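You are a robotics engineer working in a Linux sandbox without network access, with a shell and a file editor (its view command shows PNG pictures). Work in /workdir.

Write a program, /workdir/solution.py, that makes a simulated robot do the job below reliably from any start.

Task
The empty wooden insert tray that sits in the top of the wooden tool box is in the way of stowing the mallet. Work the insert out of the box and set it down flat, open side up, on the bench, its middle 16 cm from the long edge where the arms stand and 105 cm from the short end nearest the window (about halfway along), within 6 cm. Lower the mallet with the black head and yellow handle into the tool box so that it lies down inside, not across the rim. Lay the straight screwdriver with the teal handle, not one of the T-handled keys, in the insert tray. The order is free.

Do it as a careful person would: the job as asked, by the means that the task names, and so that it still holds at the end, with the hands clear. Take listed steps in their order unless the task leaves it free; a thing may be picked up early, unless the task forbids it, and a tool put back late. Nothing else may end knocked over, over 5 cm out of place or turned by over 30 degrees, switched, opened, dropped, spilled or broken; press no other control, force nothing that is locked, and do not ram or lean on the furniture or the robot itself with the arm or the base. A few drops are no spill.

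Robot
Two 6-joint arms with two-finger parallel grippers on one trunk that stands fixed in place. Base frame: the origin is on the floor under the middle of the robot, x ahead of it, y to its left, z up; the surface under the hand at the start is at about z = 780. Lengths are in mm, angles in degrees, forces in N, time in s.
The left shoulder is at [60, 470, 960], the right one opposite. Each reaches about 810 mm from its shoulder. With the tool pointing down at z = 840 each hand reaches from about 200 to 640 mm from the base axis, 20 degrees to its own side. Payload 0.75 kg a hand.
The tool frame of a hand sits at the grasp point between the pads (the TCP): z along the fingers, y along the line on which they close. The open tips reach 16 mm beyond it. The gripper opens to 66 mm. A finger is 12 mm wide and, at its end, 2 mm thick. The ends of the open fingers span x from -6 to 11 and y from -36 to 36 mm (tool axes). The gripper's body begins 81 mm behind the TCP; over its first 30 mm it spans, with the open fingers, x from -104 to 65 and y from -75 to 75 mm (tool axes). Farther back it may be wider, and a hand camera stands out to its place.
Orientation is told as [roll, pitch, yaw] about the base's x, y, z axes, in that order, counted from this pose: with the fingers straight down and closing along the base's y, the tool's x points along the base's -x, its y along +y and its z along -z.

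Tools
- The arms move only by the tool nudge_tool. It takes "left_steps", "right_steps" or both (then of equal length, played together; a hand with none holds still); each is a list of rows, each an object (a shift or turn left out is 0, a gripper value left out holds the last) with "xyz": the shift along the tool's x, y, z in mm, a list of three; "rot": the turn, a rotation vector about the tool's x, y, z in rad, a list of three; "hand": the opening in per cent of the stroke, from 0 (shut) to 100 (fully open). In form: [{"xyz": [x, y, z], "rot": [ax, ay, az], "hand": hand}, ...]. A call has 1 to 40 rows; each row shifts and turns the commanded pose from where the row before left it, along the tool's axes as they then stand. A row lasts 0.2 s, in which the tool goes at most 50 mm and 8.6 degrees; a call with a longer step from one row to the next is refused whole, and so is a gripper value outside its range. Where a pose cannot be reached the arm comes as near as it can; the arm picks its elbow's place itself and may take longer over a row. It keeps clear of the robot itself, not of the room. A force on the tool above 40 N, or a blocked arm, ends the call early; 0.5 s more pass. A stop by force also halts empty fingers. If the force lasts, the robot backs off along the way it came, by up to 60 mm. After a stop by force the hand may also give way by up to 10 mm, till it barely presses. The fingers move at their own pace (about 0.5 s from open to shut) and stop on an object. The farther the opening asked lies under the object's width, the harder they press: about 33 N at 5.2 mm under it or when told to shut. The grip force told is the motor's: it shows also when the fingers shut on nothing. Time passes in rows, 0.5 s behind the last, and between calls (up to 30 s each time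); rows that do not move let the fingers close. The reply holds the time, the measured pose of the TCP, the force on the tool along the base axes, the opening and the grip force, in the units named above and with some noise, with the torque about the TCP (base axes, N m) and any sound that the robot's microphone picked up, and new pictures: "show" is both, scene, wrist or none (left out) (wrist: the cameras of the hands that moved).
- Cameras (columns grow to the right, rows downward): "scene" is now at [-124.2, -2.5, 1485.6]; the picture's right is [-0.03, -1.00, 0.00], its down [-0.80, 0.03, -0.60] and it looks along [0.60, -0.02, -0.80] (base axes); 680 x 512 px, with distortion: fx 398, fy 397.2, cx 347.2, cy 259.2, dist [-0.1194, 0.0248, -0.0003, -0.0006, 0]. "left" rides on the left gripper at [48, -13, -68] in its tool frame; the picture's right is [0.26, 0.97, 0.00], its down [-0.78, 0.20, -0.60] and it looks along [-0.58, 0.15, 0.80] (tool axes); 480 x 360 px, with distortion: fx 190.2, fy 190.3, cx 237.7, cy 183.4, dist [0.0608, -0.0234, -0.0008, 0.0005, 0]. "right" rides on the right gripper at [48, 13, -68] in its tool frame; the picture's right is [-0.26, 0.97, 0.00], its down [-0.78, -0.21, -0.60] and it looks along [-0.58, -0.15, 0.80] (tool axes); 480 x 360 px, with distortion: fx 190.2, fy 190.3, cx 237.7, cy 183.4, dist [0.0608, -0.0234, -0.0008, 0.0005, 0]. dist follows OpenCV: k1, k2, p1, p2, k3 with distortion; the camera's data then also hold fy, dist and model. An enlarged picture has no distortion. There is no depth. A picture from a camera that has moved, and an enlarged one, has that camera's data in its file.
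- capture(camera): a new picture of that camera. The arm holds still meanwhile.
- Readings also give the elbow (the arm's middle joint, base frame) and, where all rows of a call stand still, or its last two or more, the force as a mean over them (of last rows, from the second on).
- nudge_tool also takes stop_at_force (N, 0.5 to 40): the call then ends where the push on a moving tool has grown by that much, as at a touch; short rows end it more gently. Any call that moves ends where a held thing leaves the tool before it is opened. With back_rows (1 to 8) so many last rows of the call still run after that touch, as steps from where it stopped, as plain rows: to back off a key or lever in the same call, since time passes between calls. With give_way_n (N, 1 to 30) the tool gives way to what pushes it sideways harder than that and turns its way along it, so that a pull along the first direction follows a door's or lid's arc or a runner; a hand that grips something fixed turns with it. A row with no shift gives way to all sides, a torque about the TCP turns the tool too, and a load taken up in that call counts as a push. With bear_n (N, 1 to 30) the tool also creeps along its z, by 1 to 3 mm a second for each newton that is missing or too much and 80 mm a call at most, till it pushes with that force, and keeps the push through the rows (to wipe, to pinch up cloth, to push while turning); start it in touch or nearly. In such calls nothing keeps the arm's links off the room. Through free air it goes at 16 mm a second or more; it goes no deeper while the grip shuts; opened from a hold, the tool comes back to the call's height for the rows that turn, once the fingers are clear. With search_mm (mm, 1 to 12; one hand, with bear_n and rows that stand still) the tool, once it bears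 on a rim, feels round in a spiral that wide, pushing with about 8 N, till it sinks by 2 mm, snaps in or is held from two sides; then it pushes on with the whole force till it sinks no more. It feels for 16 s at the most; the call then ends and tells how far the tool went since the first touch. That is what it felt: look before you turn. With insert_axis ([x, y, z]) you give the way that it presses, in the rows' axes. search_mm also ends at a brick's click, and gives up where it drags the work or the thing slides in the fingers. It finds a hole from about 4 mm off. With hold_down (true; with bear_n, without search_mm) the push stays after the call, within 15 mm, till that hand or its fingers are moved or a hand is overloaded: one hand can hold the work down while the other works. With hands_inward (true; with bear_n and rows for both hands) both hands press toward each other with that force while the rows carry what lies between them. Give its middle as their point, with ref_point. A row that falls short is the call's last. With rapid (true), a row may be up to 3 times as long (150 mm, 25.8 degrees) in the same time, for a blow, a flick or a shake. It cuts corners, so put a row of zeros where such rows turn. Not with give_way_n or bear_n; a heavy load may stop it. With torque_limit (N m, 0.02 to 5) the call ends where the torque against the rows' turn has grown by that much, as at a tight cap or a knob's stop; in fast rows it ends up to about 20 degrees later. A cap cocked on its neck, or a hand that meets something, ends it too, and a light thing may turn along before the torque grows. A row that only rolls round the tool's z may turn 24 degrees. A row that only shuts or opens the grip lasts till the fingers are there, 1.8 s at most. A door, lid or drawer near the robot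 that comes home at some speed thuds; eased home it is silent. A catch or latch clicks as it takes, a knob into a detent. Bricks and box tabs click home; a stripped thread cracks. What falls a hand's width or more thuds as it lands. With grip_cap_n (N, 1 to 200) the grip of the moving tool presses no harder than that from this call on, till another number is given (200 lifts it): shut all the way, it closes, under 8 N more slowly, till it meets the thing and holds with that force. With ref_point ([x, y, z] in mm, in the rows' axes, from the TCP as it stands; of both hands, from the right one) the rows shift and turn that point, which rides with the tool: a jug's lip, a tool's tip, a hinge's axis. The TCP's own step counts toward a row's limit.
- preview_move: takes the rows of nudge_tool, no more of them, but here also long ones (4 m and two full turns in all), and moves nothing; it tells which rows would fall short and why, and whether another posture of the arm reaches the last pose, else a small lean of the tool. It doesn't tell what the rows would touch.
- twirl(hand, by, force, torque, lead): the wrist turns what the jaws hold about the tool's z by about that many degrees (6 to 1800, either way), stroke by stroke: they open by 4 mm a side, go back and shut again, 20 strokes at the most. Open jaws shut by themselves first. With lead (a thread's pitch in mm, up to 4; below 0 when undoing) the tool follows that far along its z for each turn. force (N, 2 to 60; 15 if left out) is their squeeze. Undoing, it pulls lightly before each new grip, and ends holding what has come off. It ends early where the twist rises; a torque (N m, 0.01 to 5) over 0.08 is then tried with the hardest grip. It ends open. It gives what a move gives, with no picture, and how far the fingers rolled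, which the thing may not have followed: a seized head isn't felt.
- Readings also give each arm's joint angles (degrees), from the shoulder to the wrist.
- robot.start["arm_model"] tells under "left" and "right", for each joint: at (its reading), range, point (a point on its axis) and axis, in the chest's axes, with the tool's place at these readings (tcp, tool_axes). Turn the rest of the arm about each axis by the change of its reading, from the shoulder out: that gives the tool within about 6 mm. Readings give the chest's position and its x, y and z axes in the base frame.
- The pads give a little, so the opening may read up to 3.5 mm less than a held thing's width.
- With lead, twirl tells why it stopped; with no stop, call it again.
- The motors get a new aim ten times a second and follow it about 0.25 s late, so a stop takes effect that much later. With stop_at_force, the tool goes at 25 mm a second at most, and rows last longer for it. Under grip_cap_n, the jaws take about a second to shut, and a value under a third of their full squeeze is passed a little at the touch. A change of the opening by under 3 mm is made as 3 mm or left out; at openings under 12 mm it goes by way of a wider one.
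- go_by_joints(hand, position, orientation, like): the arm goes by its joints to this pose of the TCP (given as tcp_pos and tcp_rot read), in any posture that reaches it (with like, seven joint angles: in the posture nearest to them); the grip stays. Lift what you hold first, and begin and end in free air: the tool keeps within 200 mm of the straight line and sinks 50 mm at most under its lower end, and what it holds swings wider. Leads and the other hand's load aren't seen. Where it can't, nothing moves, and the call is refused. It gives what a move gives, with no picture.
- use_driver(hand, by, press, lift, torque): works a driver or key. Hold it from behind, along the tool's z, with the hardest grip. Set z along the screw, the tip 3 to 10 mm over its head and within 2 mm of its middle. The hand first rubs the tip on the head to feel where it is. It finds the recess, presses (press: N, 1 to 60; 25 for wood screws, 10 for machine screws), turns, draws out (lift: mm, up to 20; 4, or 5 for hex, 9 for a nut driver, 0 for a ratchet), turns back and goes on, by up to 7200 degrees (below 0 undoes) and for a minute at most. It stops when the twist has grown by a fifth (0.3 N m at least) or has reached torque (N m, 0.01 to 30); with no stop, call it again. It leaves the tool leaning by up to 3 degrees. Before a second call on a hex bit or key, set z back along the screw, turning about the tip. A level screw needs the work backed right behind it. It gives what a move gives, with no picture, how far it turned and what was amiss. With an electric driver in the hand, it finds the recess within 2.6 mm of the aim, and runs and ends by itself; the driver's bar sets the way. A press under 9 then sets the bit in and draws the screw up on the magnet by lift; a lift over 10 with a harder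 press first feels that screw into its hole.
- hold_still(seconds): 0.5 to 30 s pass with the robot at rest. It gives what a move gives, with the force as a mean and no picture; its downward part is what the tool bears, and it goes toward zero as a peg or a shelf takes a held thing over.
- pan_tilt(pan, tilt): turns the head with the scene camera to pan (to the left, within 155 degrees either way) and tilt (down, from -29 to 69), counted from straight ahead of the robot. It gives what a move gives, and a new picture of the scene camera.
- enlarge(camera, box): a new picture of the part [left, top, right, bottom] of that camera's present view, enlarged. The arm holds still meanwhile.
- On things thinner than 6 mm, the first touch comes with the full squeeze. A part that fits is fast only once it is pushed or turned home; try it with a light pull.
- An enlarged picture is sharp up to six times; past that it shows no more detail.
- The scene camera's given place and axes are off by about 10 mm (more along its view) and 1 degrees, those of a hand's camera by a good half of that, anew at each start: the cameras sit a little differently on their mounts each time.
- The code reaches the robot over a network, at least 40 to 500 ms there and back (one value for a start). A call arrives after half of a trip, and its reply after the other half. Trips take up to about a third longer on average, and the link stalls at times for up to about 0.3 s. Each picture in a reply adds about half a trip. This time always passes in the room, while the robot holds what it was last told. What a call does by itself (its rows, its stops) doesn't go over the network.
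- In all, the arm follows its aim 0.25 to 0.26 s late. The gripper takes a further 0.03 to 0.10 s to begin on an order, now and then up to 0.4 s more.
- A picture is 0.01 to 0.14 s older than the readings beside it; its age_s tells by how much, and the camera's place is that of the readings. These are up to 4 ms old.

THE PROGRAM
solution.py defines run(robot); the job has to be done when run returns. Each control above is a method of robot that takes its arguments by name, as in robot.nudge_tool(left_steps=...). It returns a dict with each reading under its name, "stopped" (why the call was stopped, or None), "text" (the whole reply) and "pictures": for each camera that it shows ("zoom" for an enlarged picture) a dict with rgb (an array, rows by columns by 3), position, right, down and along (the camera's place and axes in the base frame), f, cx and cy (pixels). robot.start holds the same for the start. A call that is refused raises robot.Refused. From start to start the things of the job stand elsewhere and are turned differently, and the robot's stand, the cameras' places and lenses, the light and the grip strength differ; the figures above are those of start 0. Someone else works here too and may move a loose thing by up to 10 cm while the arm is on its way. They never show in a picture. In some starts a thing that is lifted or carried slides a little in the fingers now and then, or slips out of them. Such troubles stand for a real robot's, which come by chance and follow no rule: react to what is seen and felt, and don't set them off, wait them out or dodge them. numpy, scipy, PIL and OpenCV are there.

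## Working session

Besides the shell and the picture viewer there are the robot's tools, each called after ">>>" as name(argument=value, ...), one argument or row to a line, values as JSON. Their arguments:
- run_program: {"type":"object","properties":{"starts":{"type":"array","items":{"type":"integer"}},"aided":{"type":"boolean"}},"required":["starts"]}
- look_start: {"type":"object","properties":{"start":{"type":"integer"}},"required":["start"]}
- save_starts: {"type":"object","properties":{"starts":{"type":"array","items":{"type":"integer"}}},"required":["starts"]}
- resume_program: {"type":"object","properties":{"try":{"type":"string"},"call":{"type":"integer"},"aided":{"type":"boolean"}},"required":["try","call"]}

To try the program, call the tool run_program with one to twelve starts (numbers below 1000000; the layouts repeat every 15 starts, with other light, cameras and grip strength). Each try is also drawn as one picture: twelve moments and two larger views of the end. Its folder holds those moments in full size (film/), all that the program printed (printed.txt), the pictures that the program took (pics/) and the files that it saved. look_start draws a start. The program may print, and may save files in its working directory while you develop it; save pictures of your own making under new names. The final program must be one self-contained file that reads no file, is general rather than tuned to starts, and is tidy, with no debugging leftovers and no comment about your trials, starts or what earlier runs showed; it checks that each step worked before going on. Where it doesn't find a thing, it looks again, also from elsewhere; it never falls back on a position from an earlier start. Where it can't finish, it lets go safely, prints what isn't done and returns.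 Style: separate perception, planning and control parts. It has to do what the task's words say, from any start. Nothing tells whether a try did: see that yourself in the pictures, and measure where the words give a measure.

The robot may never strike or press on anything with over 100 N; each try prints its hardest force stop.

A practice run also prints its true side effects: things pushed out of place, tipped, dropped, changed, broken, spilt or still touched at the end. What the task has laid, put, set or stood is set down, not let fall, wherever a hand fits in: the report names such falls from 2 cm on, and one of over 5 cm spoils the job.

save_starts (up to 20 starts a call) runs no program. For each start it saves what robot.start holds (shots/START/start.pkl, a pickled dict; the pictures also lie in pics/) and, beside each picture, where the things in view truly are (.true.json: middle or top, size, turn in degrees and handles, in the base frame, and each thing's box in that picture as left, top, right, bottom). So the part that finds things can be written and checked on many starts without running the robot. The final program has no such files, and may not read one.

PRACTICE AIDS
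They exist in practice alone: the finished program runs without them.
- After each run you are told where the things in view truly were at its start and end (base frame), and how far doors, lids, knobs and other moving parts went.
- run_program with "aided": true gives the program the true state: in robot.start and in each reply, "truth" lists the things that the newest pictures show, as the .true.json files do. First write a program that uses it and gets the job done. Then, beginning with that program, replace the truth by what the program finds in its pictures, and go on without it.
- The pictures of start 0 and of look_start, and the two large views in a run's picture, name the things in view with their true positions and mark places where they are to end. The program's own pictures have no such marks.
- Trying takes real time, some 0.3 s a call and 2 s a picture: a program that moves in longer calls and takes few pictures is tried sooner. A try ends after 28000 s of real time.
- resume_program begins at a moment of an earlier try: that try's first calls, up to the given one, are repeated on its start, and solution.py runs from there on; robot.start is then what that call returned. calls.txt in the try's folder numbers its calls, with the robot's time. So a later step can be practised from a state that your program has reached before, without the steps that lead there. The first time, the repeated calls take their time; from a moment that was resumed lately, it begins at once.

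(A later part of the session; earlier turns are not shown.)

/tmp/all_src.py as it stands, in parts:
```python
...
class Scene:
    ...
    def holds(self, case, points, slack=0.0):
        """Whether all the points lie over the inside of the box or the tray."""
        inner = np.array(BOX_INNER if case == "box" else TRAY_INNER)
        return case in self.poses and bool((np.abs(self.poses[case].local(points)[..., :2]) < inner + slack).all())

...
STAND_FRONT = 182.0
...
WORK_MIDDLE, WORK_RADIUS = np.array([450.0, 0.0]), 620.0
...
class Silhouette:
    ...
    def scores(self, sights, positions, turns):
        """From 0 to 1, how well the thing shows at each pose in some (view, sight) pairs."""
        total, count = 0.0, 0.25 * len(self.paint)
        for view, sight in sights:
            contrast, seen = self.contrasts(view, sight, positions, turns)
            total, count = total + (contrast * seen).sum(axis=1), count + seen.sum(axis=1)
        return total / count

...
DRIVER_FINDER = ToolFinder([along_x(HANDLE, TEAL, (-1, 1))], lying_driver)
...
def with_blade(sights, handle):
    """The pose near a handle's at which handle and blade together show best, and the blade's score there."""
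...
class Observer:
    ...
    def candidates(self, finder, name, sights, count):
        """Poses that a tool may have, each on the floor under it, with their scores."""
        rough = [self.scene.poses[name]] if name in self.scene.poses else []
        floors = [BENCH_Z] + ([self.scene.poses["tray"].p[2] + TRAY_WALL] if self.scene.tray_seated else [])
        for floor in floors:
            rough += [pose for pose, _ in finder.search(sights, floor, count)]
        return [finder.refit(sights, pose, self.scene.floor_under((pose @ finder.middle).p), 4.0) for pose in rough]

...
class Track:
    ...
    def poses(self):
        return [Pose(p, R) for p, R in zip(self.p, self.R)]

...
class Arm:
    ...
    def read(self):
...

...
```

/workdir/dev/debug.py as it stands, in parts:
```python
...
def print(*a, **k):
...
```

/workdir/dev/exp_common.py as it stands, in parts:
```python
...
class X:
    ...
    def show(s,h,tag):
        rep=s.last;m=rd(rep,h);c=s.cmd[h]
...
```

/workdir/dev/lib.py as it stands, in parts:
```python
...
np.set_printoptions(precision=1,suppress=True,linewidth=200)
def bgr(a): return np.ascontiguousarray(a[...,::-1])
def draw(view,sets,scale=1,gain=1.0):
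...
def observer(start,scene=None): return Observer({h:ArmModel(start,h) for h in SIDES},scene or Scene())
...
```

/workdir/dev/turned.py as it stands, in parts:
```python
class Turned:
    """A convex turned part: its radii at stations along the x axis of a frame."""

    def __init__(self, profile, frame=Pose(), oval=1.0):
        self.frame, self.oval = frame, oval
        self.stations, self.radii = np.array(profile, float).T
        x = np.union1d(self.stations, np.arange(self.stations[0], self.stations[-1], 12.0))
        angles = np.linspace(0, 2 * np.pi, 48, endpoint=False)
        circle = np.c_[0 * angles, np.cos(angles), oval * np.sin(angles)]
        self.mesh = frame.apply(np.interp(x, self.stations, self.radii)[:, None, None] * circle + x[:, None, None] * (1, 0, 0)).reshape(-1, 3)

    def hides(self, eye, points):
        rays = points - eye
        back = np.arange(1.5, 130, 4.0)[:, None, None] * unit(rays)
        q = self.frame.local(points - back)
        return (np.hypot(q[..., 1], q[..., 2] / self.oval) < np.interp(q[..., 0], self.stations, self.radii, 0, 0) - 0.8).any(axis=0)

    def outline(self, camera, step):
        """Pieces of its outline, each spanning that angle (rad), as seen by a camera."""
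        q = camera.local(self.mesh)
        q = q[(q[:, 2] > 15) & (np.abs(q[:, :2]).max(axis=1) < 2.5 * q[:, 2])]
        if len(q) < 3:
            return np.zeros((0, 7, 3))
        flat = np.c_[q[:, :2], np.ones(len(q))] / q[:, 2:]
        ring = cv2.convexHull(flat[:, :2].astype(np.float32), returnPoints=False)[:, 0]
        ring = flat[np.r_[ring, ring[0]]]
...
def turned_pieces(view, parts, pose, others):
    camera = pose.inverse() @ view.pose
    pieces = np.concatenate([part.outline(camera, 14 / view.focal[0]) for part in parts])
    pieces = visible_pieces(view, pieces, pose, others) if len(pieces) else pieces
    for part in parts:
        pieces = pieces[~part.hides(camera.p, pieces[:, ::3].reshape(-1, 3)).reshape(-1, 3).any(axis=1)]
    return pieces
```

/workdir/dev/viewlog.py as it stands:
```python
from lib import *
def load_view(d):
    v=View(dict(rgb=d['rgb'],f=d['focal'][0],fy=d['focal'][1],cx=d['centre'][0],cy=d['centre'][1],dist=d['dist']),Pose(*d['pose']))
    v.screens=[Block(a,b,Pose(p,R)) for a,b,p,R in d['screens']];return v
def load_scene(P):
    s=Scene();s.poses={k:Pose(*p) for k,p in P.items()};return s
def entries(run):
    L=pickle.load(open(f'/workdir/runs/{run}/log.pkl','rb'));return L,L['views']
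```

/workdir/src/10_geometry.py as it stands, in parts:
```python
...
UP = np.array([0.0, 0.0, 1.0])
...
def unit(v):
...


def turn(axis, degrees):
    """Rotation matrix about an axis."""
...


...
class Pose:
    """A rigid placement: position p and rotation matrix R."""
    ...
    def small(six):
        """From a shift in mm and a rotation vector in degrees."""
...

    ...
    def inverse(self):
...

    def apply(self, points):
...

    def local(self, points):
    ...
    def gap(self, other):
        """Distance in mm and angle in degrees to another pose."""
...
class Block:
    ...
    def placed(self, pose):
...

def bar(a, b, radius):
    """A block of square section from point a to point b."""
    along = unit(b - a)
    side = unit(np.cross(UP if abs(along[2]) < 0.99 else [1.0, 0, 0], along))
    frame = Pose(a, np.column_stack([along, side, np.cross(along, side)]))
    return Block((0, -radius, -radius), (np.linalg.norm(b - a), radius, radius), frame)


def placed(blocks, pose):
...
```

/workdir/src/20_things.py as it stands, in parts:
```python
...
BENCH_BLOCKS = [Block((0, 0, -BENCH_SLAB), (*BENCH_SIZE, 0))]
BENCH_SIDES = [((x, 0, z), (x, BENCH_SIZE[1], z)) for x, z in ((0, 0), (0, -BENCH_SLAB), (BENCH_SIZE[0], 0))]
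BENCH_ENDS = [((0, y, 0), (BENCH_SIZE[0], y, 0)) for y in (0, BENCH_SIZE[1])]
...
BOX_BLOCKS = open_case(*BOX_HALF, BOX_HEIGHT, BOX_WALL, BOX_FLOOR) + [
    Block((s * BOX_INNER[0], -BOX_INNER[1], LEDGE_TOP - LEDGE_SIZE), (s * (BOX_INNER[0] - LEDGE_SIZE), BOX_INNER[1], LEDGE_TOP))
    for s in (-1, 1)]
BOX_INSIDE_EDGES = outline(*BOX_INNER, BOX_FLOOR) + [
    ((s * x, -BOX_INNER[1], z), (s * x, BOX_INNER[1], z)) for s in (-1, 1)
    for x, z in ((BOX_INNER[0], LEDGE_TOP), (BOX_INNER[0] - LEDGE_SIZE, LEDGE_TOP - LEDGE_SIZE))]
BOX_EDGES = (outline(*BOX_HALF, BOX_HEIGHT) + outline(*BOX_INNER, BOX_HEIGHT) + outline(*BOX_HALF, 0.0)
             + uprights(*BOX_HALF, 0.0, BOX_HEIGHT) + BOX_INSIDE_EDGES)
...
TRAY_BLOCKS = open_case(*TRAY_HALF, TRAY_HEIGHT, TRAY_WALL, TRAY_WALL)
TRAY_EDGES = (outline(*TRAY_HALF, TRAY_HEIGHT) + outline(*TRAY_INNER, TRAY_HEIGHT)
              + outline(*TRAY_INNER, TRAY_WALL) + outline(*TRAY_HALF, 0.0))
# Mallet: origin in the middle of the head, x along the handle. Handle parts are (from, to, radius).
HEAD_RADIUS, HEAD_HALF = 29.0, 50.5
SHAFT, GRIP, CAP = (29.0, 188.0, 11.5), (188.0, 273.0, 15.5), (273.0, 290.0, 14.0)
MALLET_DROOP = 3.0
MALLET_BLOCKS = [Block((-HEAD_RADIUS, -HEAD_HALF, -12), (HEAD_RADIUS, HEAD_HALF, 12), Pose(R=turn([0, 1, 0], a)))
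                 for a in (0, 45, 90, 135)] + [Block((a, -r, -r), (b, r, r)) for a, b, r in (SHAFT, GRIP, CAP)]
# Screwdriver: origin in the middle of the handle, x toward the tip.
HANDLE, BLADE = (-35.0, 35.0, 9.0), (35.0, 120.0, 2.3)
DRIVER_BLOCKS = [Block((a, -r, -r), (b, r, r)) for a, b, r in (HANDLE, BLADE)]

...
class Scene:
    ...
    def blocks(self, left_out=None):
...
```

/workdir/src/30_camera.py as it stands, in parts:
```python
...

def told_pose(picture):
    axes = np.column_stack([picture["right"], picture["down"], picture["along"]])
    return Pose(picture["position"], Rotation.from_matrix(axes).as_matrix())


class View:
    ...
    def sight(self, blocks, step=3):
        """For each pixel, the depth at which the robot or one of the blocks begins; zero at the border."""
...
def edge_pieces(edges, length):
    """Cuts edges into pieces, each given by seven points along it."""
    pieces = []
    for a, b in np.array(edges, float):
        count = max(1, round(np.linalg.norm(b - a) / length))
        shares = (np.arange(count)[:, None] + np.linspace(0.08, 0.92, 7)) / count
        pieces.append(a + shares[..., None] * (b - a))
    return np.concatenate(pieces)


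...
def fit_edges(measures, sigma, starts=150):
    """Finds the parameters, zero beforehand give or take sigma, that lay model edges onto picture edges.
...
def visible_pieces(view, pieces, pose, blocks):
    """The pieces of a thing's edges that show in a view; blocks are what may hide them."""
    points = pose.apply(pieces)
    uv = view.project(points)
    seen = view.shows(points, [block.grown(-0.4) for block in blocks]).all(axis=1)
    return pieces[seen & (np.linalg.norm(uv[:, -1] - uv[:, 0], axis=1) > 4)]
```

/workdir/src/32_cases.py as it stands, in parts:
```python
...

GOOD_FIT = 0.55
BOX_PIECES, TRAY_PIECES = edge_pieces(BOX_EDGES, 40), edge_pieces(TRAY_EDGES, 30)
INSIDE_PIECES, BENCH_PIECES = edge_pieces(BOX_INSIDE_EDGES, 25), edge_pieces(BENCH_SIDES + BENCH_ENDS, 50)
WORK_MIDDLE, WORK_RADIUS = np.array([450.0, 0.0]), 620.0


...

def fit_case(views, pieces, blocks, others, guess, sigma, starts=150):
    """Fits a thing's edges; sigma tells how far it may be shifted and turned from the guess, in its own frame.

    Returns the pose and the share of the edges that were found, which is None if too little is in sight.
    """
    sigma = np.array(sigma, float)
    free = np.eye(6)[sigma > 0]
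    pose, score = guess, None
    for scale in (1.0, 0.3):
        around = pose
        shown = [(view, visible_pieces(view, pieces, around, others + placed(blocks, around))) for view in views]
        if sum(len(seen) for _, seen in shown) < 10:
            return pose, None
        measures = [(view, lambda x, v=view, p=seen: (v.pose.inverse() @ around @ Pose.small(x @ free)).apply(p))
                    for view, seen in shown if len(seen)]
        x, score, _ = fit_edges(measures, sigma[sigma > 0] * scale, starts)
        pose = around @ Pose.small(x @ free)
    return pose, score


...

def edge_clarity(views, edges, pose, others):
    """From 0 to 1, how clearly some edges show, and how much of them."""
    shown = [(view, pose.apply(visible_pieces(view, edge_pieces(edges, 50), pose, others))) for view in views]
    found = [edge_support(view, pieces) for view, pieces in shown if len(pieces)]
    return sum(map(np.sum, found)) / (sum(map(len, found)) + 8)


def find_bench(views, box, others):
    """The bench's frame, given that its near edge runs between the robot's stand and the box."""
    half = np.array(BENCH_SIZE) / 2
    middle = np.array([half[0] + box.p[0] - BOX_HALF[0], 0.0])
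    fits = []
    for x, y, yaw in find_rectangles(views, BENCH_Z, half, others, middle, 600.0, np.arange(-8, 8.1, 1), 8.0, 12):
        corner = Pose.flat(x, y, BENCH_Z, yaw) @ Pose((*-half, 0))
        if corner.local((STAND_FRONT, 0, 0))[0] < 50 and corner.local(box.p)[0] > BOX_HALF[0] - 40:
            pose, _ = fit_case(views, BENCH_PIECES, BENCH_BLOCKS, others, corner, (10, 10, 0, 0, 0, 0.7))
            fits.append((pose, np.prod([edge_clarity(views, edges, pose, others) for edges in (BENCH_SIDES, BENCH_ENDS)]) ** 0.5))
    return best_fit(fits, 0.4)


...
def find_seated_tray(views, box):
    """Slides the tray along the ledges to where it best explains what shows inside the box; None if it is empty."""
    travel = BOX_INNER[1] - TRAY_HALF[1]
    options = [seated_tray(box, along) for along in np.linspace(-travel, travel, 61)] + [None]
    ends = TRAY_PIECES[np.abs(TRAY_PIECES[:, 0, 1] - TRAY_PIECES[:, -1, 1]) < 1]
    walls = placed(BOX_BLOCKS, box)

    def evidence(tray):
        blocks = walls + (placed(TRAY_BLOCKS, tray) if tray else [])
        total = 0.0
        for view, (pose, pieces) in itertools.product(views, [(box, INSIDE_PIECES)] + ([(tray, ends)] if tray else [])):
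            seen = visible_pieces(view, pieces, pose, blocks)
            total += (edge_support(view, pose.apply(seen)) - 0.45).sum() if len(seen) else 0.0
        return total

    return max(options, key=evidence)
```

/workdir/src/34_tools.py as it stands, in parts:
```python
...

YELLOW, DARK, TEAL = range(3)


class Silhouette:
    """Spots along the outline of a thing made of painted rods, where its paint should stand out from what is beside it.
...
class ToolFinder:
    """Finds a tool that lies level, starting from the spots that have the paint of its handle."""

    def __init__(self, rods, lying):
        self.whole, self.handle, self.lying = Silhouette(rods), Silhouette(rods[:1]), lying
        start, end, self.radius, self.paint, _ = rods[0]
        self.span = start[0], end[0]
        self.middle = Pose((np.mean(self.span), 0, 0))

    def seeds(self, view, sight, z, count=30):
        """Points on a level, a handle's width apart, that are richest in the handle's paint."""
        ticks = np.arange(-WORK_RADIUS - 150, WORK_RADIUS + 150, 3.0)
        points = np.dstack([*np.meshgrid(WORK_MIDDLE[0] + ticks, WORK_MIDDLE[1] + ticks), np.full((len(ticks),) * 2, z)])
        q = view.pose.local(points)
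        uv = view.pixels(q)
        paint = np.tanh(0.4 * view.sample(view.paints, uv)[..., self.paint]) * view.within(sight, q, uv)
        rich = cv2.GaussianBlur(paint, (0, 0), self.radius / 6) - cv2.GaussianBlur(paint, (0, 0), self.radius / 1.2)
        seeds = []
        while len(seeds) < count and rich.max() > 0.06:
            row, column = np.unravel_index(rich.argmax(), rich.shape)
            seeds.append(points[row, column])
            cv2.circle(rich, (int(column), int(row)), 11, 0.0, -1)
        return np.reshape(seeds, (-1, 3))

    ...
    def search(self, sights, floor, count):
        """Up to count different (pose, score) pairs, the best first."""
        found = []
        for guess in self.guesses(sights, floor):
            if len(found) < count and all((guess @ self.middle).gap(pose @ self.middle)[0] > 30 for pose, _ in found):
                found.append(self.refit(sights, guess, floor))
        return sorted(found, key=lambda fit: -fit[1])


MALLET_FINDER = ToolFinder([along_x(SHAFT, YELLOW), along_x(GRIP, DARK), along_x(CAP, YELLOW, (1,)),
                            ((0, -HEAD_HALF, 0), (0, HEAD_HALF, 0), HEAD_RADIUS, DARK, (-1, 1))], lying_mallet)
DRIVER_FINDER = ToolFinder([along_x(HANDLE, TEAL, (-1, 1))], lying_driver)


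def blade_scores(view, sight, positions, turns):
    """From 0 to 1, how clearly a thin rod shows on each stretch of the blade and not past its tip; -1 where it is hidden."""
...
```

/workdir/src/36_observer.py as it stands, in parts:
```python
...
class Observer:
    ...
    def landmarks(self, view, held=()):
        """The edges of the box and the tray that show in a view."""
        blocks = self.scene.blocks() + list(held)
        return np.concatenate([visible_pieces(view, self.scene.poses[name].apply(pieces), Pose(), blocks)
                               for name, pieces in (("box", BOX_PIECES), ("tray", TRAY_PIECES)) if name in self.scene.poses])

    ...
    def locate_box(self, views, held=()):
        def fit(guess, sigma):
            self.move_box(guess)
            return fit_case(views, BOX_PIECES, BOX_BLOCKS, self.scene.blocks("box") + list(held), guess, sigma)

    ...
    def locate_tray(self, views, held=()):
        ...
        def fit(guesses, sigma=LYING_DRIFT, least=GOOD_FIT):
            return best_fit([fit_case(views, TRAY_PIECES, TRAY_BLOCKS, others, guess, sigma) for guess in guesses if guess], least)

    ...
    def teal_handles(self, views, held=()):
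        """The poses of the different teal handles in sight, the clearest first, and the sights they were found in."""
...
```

View /workdir/view/a.png

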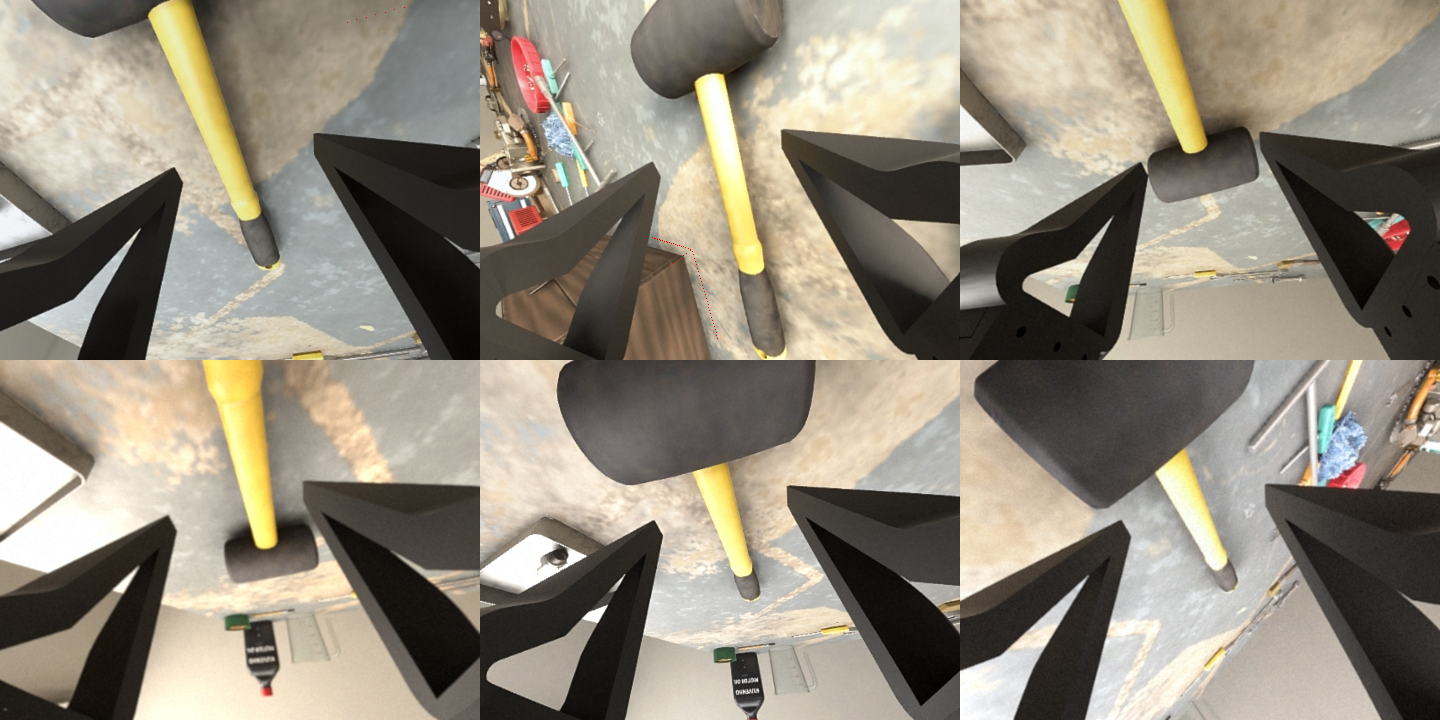

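```bash
cd /workdir && python - <<'E'
import re
def sub(path, old, new, count=1):
    s=open(path).read(); assert s.count(old)>=1, (path, old[:60]); open(path,'w').write(s.replace(old,new) if count==0 else s.replace(old,new,count))
sub('src/10_geometry.py','''def bar(a, b, radius):''','''class Turned:
    """A convex turned part: (station, radius) pairs along the x axis of a frame, flattened in z by oval."""

    def __init__(self, profile, frame=None, oval=1.0):
        self.frame, self.oval = frame or Pose(), oval
        self.stations, self.radii = np.array(profile, float).T
        x = np.union1d(self.stations, np.arange(self.stations[0], self.stations[-1], 12.0))[:, None, None]
        angles = np.linspace(0, 2 * np.pi, 48, endpoint=False)
        circle = np.c_[0 * angles, np.cos(angles), oval * np.sin(angles)]
        self.mesh = self.frame.apply(np.interp(x, self.stations, self.radii) * circle + x * (1, 0, 0)).reshape(-1, 3)

    def hides(self, eye, points):
        q = self.frame.local(points - np.arange(1.5, 130, 4.0)[:, None, None] * unit(points - eye))
        radii = np.interp(q[..., 0], self.stations, self.radii, 0, 0)
        return (np.hypot(q[..., 1], q[..., 2] / self.oval) < radii - 0.8).any(axis=0)


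def bar(a, b, radius):''')
sub('src/20_things.py','''HEAD_RADIUS, HEAD_HALF = 29.0, 50.5
SHAFT, GRIP, CAP = (29.0, 188.0, 11.5), (188.0, 273.0, 15.5), (273.0, 290.0, 14.0)
MALLET_DROOP = 3.0
''','''HEAD_RADIUS, HEAD_HALF = 29.0, 50.0
SHAFT, GRIP, CAP = (29.0, 184.0, 11.5), (184.0, 265.0, 15.5), (265.0, 290.0, 13.5)
MALLET_DROOP, SHAFT_OVAL = 3.0, 0.88
HEAD_PROFILE = [(-HEAD_HALF, 24), (-47, 27), (-31, 28.1), (-15, 28.8), (0, HEAD_RADIUS)]
MALLET_PARTS = [Turned(HEAD_PROFILE + [(-x, r) for x, r in HEAD_PROFILE[-2::-1]], Pose(R=turn(UP, 90)))] + [
    Turned(profile, oval=SHAFT_OVAL) for profile in (
        [(28, SHAFT[2]), (169, SHAFT[2])], [(169, 12.3), (SHAFT[1], 12.3)], [(GRIP[0], GRIP[2]), (GRIP[1], GRIP[2])],
        [(CAP[0], CAP[2]), (CAP[1] - 6, CAP[2]), (CAP[1], 8.5)])]
''')
sub('src/20_things.py','''HANDLE, BLADE = (-35.0, 35.0, 9.0), (35.0, 120.0, 2.3)
''','''HANDLE, BLADE = (-36.0, 36.0, 9.0), (36.0, 120.0, 2.1)
DRIVER_PARTS = [Turned([(HANDLE[0], 6.5), (-32, 8.8), (32, 8.8), (HANDLE[1], 6.5)]), Turned([(x, BLADE[2]) for x in BLADE[:2]])]
''')
sub('src/30_camera.py','''    return pieces[seen & (np.linalg.norm(uv[:, -1] - uv[:, 0], axis=1) > 4)]
''','''    return pieces[seen & (np.linalg.norm(uv[:, -1] - uv[:, 0], axis=1) > 4)]


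class Joinery:
    """The edges of a thing that is made of blocks."""

    def __init__(self, edges, length, blocks):
        self.pieces, self.blocks = edge_pieces(edges, length), blocks

    def shown(self, view, pose, others):
        return visible_pieces(view, self.pieces, pose, others + placed(self.blocks, pose))


class Turnery:
    """The outline of a thing that is made of turned parts."""

    PIECE_PIXELS = 14

    def __init__(self, parts):
        self.parts = parts

    @staticmethod
    def outline(part, camera, step):
        """A part's outline as a camera sees it, in pieces that each span the angle step (rad)."""
        q = camera.local(part.mesh)
        q = q[(q[:, 2] > 15) & (np.abs(q[:, :2]).max(axis=1) < 2.5 * q[:, 2])]
        if len(q) < 3:
            return np.zeros((0, 7, 3))
        flat = np.c_[q[:, :2], np.ones(len(q))] / q[:, 2:]
        ring = cv2.convexHull(flat[:, :2].astype(np.float32), returnPoints=False)[:, 0]
        ring = flat[np.r_[ring, ring[0]]]
        along = np.r_[0, np.cumsum(np.linalg.norm(np.diff(ring[:, :2], axis=0), axis=1))]
        count = max(6, int(along[-1] / step))
        at = (np.arange(count)[:, None] + PIECE_SHARES) * along[-1] / count
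        u, v, w = (np.interp(at, along, column) for column in ring.T)
        return camera.apply(np.stack([u / w, v / w, 1 / w], axis=-1))

    def shown(self, view, pose, others):
        camera = pose.inverse() @ view.pose
        pieces = np.concatenate([self.outline(part, camera, self.PIECE_PIXELS / view.focal[0]) for part in self.parts])
        pieces = visible_pieces(view, pieces, pose, others)
        for part in self.parts:
            pieces = pieces[~part.hides(camera.p, pieces[:, ::3]. reshape(-1, 3)).reshape(-1, 3).any(axis=1)]
        return pieces


def fit_shape(views, shape, others, guess, sigma, pivot=None, starts=150):
    """Fits a thing's edges; sigma tells how far it may be shifted and turned about the pivot, else its own frame.

    Returns the pose and the share of the edges that were found, which is None if too little is in sight.
    """
    sigma = np.array(sigma, float)
    free = np.eye(6)[sigma > 0]
    pivot, score = pivot or guess, None
    offset = pivot.inverse() @ guess
    for scale in (1.0, 0.35, 0.15):
        shown = [(view, offset.apply(shape.shown(view, pivot @ offset, others))) for view in views]
        if sum(len(seen) for _, seen in shown) < 10:
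            return pivot @ offset, None
        measures = [(view, lambda x, frame=view.pose.inverse() @ pivot, p=seen: (frame @ Pose.small(x @ free)).apply(p))
                    for view, seen in shown if len(seen)]
        x, score, _ = fit_edges(measures, sigma[sigma > 0] * scale, starts)
        pivot = pivot @ Pose.small(x @ free)
    return pivot @ offset, score


def best_fit(fits, least=GOOD_FIT):
    """The pose of the best of some fits, if it is good."""
    pose, score = max(fits, key=lambda fit: fit[1] or 0.0, default=(None, None))
    return pose if score and score > least else None
'''.replace(']. reshape','].reshape'))
sub('src/30_camera.py','''def told_pose(picture):''','''GOOD_FIT = 0.55
PIECE_SHARES = np.linspace(0.08, 0.92, 7)


def told_pose(picture):''')
sub('src/30_camera.py','np.linspace(0.08, 0.92, 7)) / count','PIECE_SHARES) / count')
s=open('src/32_cases.py').read()
a=s.index('def fit_case(');b=s.index('def edge_clarity(')
s=s[:a]+s[b:]
s=s.replace('''GOOD_FIT = 0.55
BOX_PIECES, TRAY_PIECES = edge_pieces(BOX_EDGES, 40), edge_pieces(TRAY_EDGES, 30)
INSIDE_PIECES, BENCH_PIECES = edge_pieces(BOX_INSIDE_EDGES, 25), edge_pieces(BENCH_SIDES + BENCH_ENDS, 50)
''','''BOX, TRAY = Joinery(BOX_EDGES, 40, BOX_BLOCKS), Joinery(TRAY_EDGES, 30, TRAY_BLOCKS)
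BENCH = Joinery(BENCH_SIDES + BENCH_ENDS, 50, BENCH_BLOCKS)
INSIDE_PIECES = edge_pieces(BOX_INSIDE_EDGES, 25)
''').replace('fit_case(views, BENCH_PIECES, BENCH_BLOCKS,','fit_shape(views, BENCH,').replace('TRAY_PIECES[np.abs(TRAY_PIECES[:, 0, 1] - TRAY_PIECES[:, -1, 1]) < 1]','TRAY.pieces[np.abs(TRAY.pieces[:, 0, 1] - TRAY.pieces[:, -1, 1]) < 1]')
open('src/32_cases.py','w').write(s)
s=open('src/36_observer.py').read()
s=s.replace('fit_case(views, BOX_PIECES, BOX_BLOCKS,','fit_shape(views, BOX,').replace('fit_case(views, TRAY_PIECES, TRAY_BLOCKS,','fit_shape(views, TRAY,').replace('(("box", BOX_PIECES), ("tray", TRAY_PIECES))','(("box", BOX.pieces), ("tray", TRAY.pieces))')
open('src/36_observer.py','w').write(s)
s=open('dev/lib.py').read()
s=s.replace("def bgr(","BOX_PIECES,TRAY_PIECES=BOX.pieces,TRAY.pieces\ndef bgr(");open('dev/lib.py','w').write(s)
E
cat > dev/data.py <<'E'
from viewlog import *
def true_pose(name,T):
    t=T.get(name)
    if t is None: return None
    if name=='mallet': return Pose((t[0][0],t[0][1],t[0][2]),turn(UP,t[1])@turn([0,1,0],3))
    return Pose.flat(*t[0],t[1])
def cases(kind,name,runs='runs/0[1-9][0-9]_start*'):
    for run in sorted(glob.glob(runs)):
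        try: L,V=entries(run[5:])
        except Exception: continue
        for e in V:
            if len(e)==7 and e[1]==kind and e[2]==name: yield run[5:],L,e
E
cat > dev/t28.py <<'E'
from data import *
D=Turnery(DRIVER_PARTS);seen=set()
for run,L,(n,kind,name,vs,P,a,T) in cases('locate','screwdriver'):
    if vs[0]['rgb'].shape[1]==480 or T[name] is None: continue
    key=(run,T[name][0].round(-1).tobytes())
    if key in seen: continue
    seen.add(key)
    views=[load_view(v) for v in vs];sc=load_scene(P);sc.poses.pop(name,None);ob=observer(L['start'],sc)
    hs,sights=ob.teal_handles(views);others=sc.blocks(name);out=[]
    for h,way in itertools.product(hs,(0,180)):
        p,blade=with_blade(sights,h@Pose.flat(0,0,0,way))
        v=max(views,key=lambda v:len(D.shown(v,p,others)))
        q,e=fit_shape([v],D,others,p,(5,3,0,0,0,2.5),p@Pose((30,0,0)))
        paint=DRIVER_FINDER.whole.scores([s for s in sights if s[0] is v],q.p[None],q.R[None])[0]
        t=true_pose(name,T);ok=q.gap(t)[0]<20 and q.gap(t)[1]<15
        out.append(f"{'*' if ok else ''}b{blade:.2f}/e{e or 0:.2f}/p{paint:.2f}/n{len(D.shown(v,q,others))}")
    print(run,n,' '.join(out))
E
python dev/t28.py
```

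```text
012_start1 16 *b0.77/e0.73/p0.57/n34 b-1.00/e0.83/p0.57/n13 b-1.00/e0.00/p0.44/n5 b0.53/e0.55/p0.21/n18 b0.00/e0.13/p0.32/n27 b0.00/e0.19/p0.33/n30
014_start1 16 *b0.79/e0.71/p0.57/n33 b-1.00/e0.82/p0.57/n12 b-1.00/e0.00/p0.44/n6 b0.56/e0.61/p0.35/n18 b0.52/e0.39/p0.33/n31 b0.00/e0.10/p0.32/n29
014_start1 161 *b0.94/e0.90/p0.61/n47 b-1.00/e0.66/p0.61/n31 b-1.00/e0.00/p0.44/n6 b0.57/e0.60/p0.32/n18 b0.00/e0.23/p0.32/n23 b0.00/e0.19/p0.26/n17
014_start5 16 b0.14/e0.46/p0.65/n37 *b0.84/e0.82/p0.66/n36 b0.50/e0.65/p0.42/n22 b-1.00/e0.00/p0.55/n8 b0.00/e0.34/p0.33/n23 b0.00/e0.25/p0.32/n20 b0.00/e0.22/p0.34/n18 b0.00/e0.29/p0.30/n15
014_start5 62 b-1.00/e0.54/p0.59/n35 *b0.94/e0.89/p0.60/n37 b0.45/e0.55/p0.51/n20 b-1.00/e0.00/p0.56/n8 b0.00/e0.22/p0.34/n20 b0.00/e0.26/p0.34/n23 b0.00/e0.25/p0.29/n19 b0.00/e0.31/p0.29/n17
015_start45 16 *b0.89/e0.80/p0.66/n42 b-1.00/e0.81/p0.66/n24 b-1.00/e0.00/p0.52/n5 b0.35/e0.65/p0.45/n19 b0.63/e0.54/p0.30/n22 b0.45/e0.45/p0.29/n26 b0.00/e0.51/p0.32/n23 b0.52/e0.64/p0.32/n28
015_start45 167 b-1.00/e0.64/p0.64/n32 *b0.94/e0.90/p0.64/n48 b-1.00/e0.00/p0.51/n6 b0.14/e0.59/p0.45/n18 b0.67/e0.50/p0.28/n22 b0.50/e0.50/p0.27/n27 b0.00/e0.42/p0.36/n11 b0.00/e0.26/p0.36/n10
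015_start47 14 b0.03/e0.37/p0.37/n22 *b0.90/e0.83/p0.38/n27 b0.59/e0.63/p0.19/n25 b0.00/e0.31/p0.29/n10
015_start47 142 b0.00/e0.60/p0.63/n28 *b0.95/e0.85/p0.62/n36
015_start48 16 b-1.00/e0.00/p0.50/n7 b0.13/e0.61/p0.44/n18 b0.00/e0.17/p-0.08/n21 b-1.00/e0.27/p0.10/n10 b0.00/e0.33/p0.34/n21 b0.00/e0.26/p0.34/n18 b0.40/e0.49/p0.24/n21 b0.68/e0.45/p0.21/n26
015_start49 15 *b0.85/e0.77/p0.60/n26 b-1.00/e0.80/p0.60/n11 b0.54/e0.43/p0.31/n23 b0.02/e0.20/p0.33/n22 b0.36/e0.58/p0.27/n25 b0.26/e0.58/p0.30/n11
015_start49 121 *b0.94/e0.89/p0.61/n41 b0.39/e0.61/p0.61/n30 b0.21/e0.42/p0.28/n22 b0.00/e0.20/p0.28/n23 b0.00/e0.18/p0.25/n18 b0.03/e0.16/p0.29/n15
015_start50 16 b0.11/e0.46/p0.64/n33 *b0.84/e0.73/p0.64/n34 b0.51/e0.62/p0.46/n20 b-1.00/e0.00/p0.55/n8 b0.39/e0.46/p0.26/n25 b0.00/e0.22/p0.31/n25 b0.65/e0.59/p0.27/n21 b0.39/e0.52/p0.32/n25
015_start50 143 *b0.95/e0.89/p0.65/n42 b-1.00/e0.59/p0.65/n30 b0.45/e0.47/p0.50/n18 b-1.00/e0.00/p0.57/n8 b0.55/e0.57/p0.27/n21 b0.57/e0.46/p0.26/n25
015_start53 15 b0.00/e0.44/p0.61/n34 *b-1.00/e0.79/p0.61/n28 b-1.00/e0.00/p0.42/n3 b0.40/e0.62/p0.24/n12
015_start53 136 *b0.95/e0.80/p0.62/n34 b-1.00/e0.63/p0.62/n25 b-1.00/e0.00/p0.42/n3 b0.33/e0.58/p0.33/n12
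016_start48 16 b-1.00/e0.00/p0.50/n7 b0.42/e0.59/p0.45/n18 b0.00/e0.13/p0.34/n25 b0.39/e0.45/p0.28/n28 b0.43/e0.51/p0.25/n22 b0.48/e0.51/p0.28/n26 b-1.00/e0.00/p0.28/n7 b0.00/e0.13/p0.16/n21
```

```bash
cd /workdir && python - <<'E'
def sub(path, old, new):
    s=open(path).read(); assert s.count(old)==1, (path, old[:60], s.count(old)); open(path,'w').write(s.replace(old,new))
p='src/34_tools.py'
sub(p,'''    """Finds a tool that lies level, starting from the spots that have the paint of its handle."""

    def __init__(self, rods, lying):
        self.whole, self.handle, self.lying = Silhouette(rods), Silhouette(rods[:1]), lying
''','''    """Finds a tool that lies level: roughly by the paint of its handle, then exactly by its outline."""

    CLEAR_PAINT = 0.35

    def __init__(self, rods, parts, lying):
        self.whole, self.handle, self.lying = Silhouette(rods), Silhouette(rods[:1]), lying
        self.shape = Turnery(parts)
''')
sub(p,'''        ticks = np.arange(-WORK_RADIUS - 150, WORK_RADIUS + 150, 3.0)
        points = np.dstack([*np.meshgrid(WORK_MIDDLE[0] + ticks, WORK_MIDDLE[1] + ticks), np.full((len(ticks),) * 2, z)])
''','''        xs, ys = np.meshgrid(np.arange(*TOOL_AREA[0], 3.0), np.arange(*TOOL_AREA[1], 3.0))
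        points = np.dstack([xs, ys, np.full_like(xs, z)])
''')
sub(p,'''YELLOW, DARK, TEAL = range(3)
''','''YELLOW, DARK, TEAL = range(3)
TOOL_AREA = ((STAND_FRONT, 920.0), (-760.0, 760.0))
''')
sub(p,'''        return sorted(found, key=lambda fit: -fit[1])
''','''        return sorted(found, key=lambda fit: -fit[1])

    def confirm(self, sights, others, guess, sigma, pivot):
        """Fits the outline in the view that shows most of it; returns the pose, and how well outline and paint show."""
        view, sight = max(sights, key=lambda pair: len(self.shape.shown(pair[0], guess, others)))
        pose, edges = fit_shape([view], self.shape, others, guess, sigma, pivot, 200)
        paint = self.whole.scores([(view, sight)], pose.p[None], pose.R[None])[0]
        return pose, (edges or 0.0) * float(np.clip(paint / self.CLEAR_PAINT, 0, 1))
''')
sub(p,"HEAD_RADIUS, DARK, (-1, 1))], lying_mallet)","HEAD_RADIUS, DARK, (-1, 1))], MALLET_PARTS, lying_mallet)")
sub(p,"TEAL, (-1, 1))], lying_driver)","TEAL, (-1, 1))], DRIVER_PARTS, lying_driver)")
E
cat > dev/t29.py <<'E'
from data import *
F=MALLET_FINDER;seen=[]
for run,L,(n,kind,name,vs,P,a,T) in cases('locate','mallet'):
    if T[name] is None: continue
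    v=load_view(vs[0]);t=true_pose(name,T);wrist=v.size[0]==480
    if any(r==run and v.pose.gap(p)[0]<15 and t.gap(q)[0]<5 for r,p,q in seen): continue
    seen.append((run,v.pose,t))
    sc=load_scene(P);ob=observer(L['start'],sc);sights=ob.sights(name,[v]);others=sc.blocks(name);out=[]
    guesses=([sc.poses[name]] if name in sc.poses else [])+[p for p,_ in ob.candidates(F,name,sights,2)]
    for g in guesses:
        if wrist:
            tool=v.pose@ob.models['right'].camera.inverse()
            pose,e=fit_shape([v],F.shape,others,g,(8,8,5,3,3,3),Pose(tool.p),200)
        else: pose,e=fit_shape([v],F.shape,others,g,(6,6,0,0,0,2),Pose((g@F.middle).p),200)
        paint=F.whole.scores(sights,pose.p[None],pose.R[None])[0]
        d=(t@Pose((58,0,0))).inverse()@pose@Pose((58,0,0));ok=d.gap(Pose())[0]<40 and d.gap(Pose())[1]<15
        out.append(f"{'*' if ok else ''}e{e or 0:.2f}/p{paint:.2f}/n{len(F.shape.shown(v,pose,others))}"+(f"{d.p.round().astype(int)}".replace('  ',' ') if ok else ''))
    print(run[4:],n,'W' if wrist else 'H','box' if sc.holds('box',t.p) else '',' '.join(out))
E
python dev/t29.py
```

```text
start1 13 H  *e0.73/p0.46/n24[4 6 0] e0.38/p0.16/n21 e0.00/p0.01/n4 e0.39/p0.00/n22
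start1 68 W  *e0.84/p0.38/n54[ 1 -3 2] *e0.85/p0.38/n54[ 1 -3 2] *e0.85/p0.38/n54[ 1 -3 2] e0.13/p0.10/n33
start1 110 H  *e0.68/p0.38/n26[2 5 0] e0.39/p0.14/n21
start1 13 H  *e0.73/p0.47/n24[1 7 0] e0.58/p0.18/n22 e0.00/p0.00/n4 e0.37/p0.04/n15
start1 70 W  *e0.85/p0.45/n39[1 0 4] *e0.85/p0.45/n39[1 0 4] *e0.85/p0.45/n39[1 0 4] e0.15/p0.11/n23
start1 93 W  *e0.89/p0.37/n43[0 3 0] *e0.89/p0.37/n43[0 3 0] *e0.89/p0.37/n43[0 3 0] *e0.89/p0.37/n43[0 3 0]
start1 95 H  *e0.62/p0.46/n27[ 2 -3 0] *e0.61/p0.46/n27[ 2 -3 0] *e0.61/p0.46/n27[ 2 -3 0] e0.66/p0.27/n15
start1 101 W  e0.19/p0.00/n53 e0.17/p0.01/n54 *e0.69/p0.29/n48[-1 -1 -2] e0.46/p0.09/n18
start1 103 W  *e0.84/p0.37/n54[-2 0 1] *e0.84/p0.37/n53[-2 0 1] *e0.84/p0.37/n54[-2 0 1] e0.19/p0.18/n34
start1 126 W box *e0.78/p0.36/n29[10 3 -4] *e0.72/p0.36/n30[15 3 -5] e0.61/p0.26/n30 e0.00/p0.19/n9
start1 128 H box *e0.69/p0.32/n15[ 10 -1 -10] *e0.64/p0.29/n15[ 4 -1 -10] e0.48/p0.23/n12 e0.41/p0.16/n21
start5 13 H  *e0.73/p0.52/n26[5 6 0] e0.48/p0.18/n21 e0.17/p0.02/n10 e0.46/p0.09/n20
start45 13 H  *e0.60/p0.51/n24[2 7 0] e0.00/p0.23/n9 e0.09/p0.07/n10 e0.38/p0.09/n19
start45 65 W  *e0.91/p0.47/n42[ 8 3 -7] *e0.92/p0.47/n41[ 8 3 -7] *e0.92/p0.47/n41[ 8 3 -7] e0.32/p0.07/n40
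start45 95 H  *e0.60/p0.17/n24[ 14 -17  1] *e0.56/p0.50/n25[2 6 0] *e0.56/p0.50/n25[2 7 0] e0.46/p0.14/n17
start45 102 W  *e0.93/p0.46/n40[12 4 -9] *e0.92/p0.46/n40[12 5 -9] *e0.92/p0.46/n40[12 4 -9] e0.18/p0.09/n28
start45 105 W  *e0.91/p0.48/n38[ 13  4 -12] *e0.91/p0.48/n38[ 13  4 -12] *e0.91/p0.48/n38[ 13  4 -12] e0.33/p0.22/n48
start45 137 W box *e0.89/p0.07/n23[26 3 -8] *e0.57/p0.10/n24[ 6  3 -10] e0.51/p0.17/n19 e0.00/p0.24/n9
start45 139 H box *e0.84/p0.32/n24[ 2 11 -7] *e0.84/p0.32/n24[ 2 12 -7] *e0.84/p0.33/n24[ 2 12 -7] e0.51/p0.15/n11
start47 13 H  *e0.66/p0.39/n24[2 6 0] e0.67/p0.18/n10 e0.52/p0.10/n26 e0.15/p0.05/n13
start47 71 W  *e0.79/p0.39/n60[-5 3 3] *e0.79/p0.39/n60[-4 4 4] *e0.54/p0.39/n61[17 2 3] e0.53/p-0.12/n15
start47 84 H  *e0.65/p0.42/n25[1 5 0] e0.46/p0.15/n17
start47 88 W  *e0.87/p0.25/n55[ 2 -4 0] *e0.87/p0.25/n55[ 2 -4 0] *e0.87/p0.25/n55[ 2 -4 0] e0.37/p0.11/n55
start48 13 H  *e0.63/p0.29/n17[4 0 0] e0.57/p0.21/n11 e0.00/p0.01/n2 e0.43/p0.07/n18
start48 67 W  *e0.57/p0.44/n60[-2 -8 5] *e0.79/p0.43/n55[-11 -9  4] *e0.81/p0.43/n55[-11 -9  4] e0.21/p0.17/n38
start48 69 W  *e0.77/p0.52/n59[-13 -6 -4] *e0.86/p0.44/n59[-13 -6 -7] *e0.79/p0.52/n59[-13 -6 -4] e0.34/p0.24/n56
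start48 97 W box *e0.39/p0.03/n46[14 -2 -7] *e0.59/p0.30/n39[-30 -5 -12] e0.71/p0.33/n42 e0.73/p0.04/n18
start48 99 H box *e0.63/p-0.17/n13[ 4 18 -7] *e0.59/p0.03/n16[ 4 16 -7] *e0.78/p0.27/n21[ 7 -6 -7] e0.00/p0.24/n4
start49 13 H  *e0.84/p0.44/n14[-4 -5 0] e0.00/p0.23/n9 e0.27/p0.10/n13 e0.49/p-0.01/n14
start49 61 W  *e0.86/p0.41/n53[ 4 -5 1] *e0.86/p0.41/n53[ 4 -5 1] *e0.86/p0.41/n53[ 4 -5 1] e0.25/p-0.09/n13
start49 81 H box e0.00/p0.21/n7 e0.00/p0.23/n9
start49 86 W box e0.67/p0.34/n32 e0.62/p0.13/n28
start49 90 W box e0.43/p0.20/n55 e0.43/p0.21/n55 e0.40/p0.26/n53 e0.41/p0.07/n45
start49 97 W box *e0.60/p0.42/n21[ 4 -2 -7] e0.33/p0.23/n16
start50 13 H  *e0.75/p0.52/n21[6 4 0] e0.00/p0.23/n5 e0.00/p0.04/n6 e0.44/p0.06/n14
start50 64 W  e0.50/p0.27/n35 *e0.67/p0.46/n41[21 2 5] *e0.82/p0.52/n44[-3 2 0] e0.39/p0.12/n14
start50 66 W  *e0.84/p0.48/n40[-3 4 -1] *e0.84/p0.48/n40[-3 4 -1] *e0.84/p0.48/n40[-3 4 -1] e0.23/p0.21/n39
start50 109 W box *e0.00/p-0.01/n5[ 0 -1 -7] *e0.00/p0.00/n4[ 4 -1 -7] e0.58/p0.12/n12 e0.49/p0.15/n16
start50 111 H box *e0.82/p0.36/n25[ 0 5 -7] *e0.82/p0.36/n25[ 0 5 -7] e0.62/p0.33/n17 e0.00/p0.24/n5
start53 13 H  *e0.00/p0.40/n6[17 12 1] e0.49/p0.17/n15 e0.00/p-0.00/n5 e0.42/p0.08/n13
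start53 68 W  *e0.83/p0.30/n55[ 1 3 -1] *e0.83/p0.31/n55[ 1 3 -1] e0.00/p0.34/n6 *e0.84/p0.30/n55[ 1 3 -1]
start53 84 W  *e0.80/p0.32/n56[ 2 4 -2] *e0.82/p0.32/n57[ 2 4 -3] e0.00/p0.40/n6 e0.40/p0.25/n51
start48 13 H  *e0.62/p0.28/n17[ 2 -1 0] e0.54/p0.21/n11 e0.00/p0.01/n2 e0.36/p0.07/n18
```

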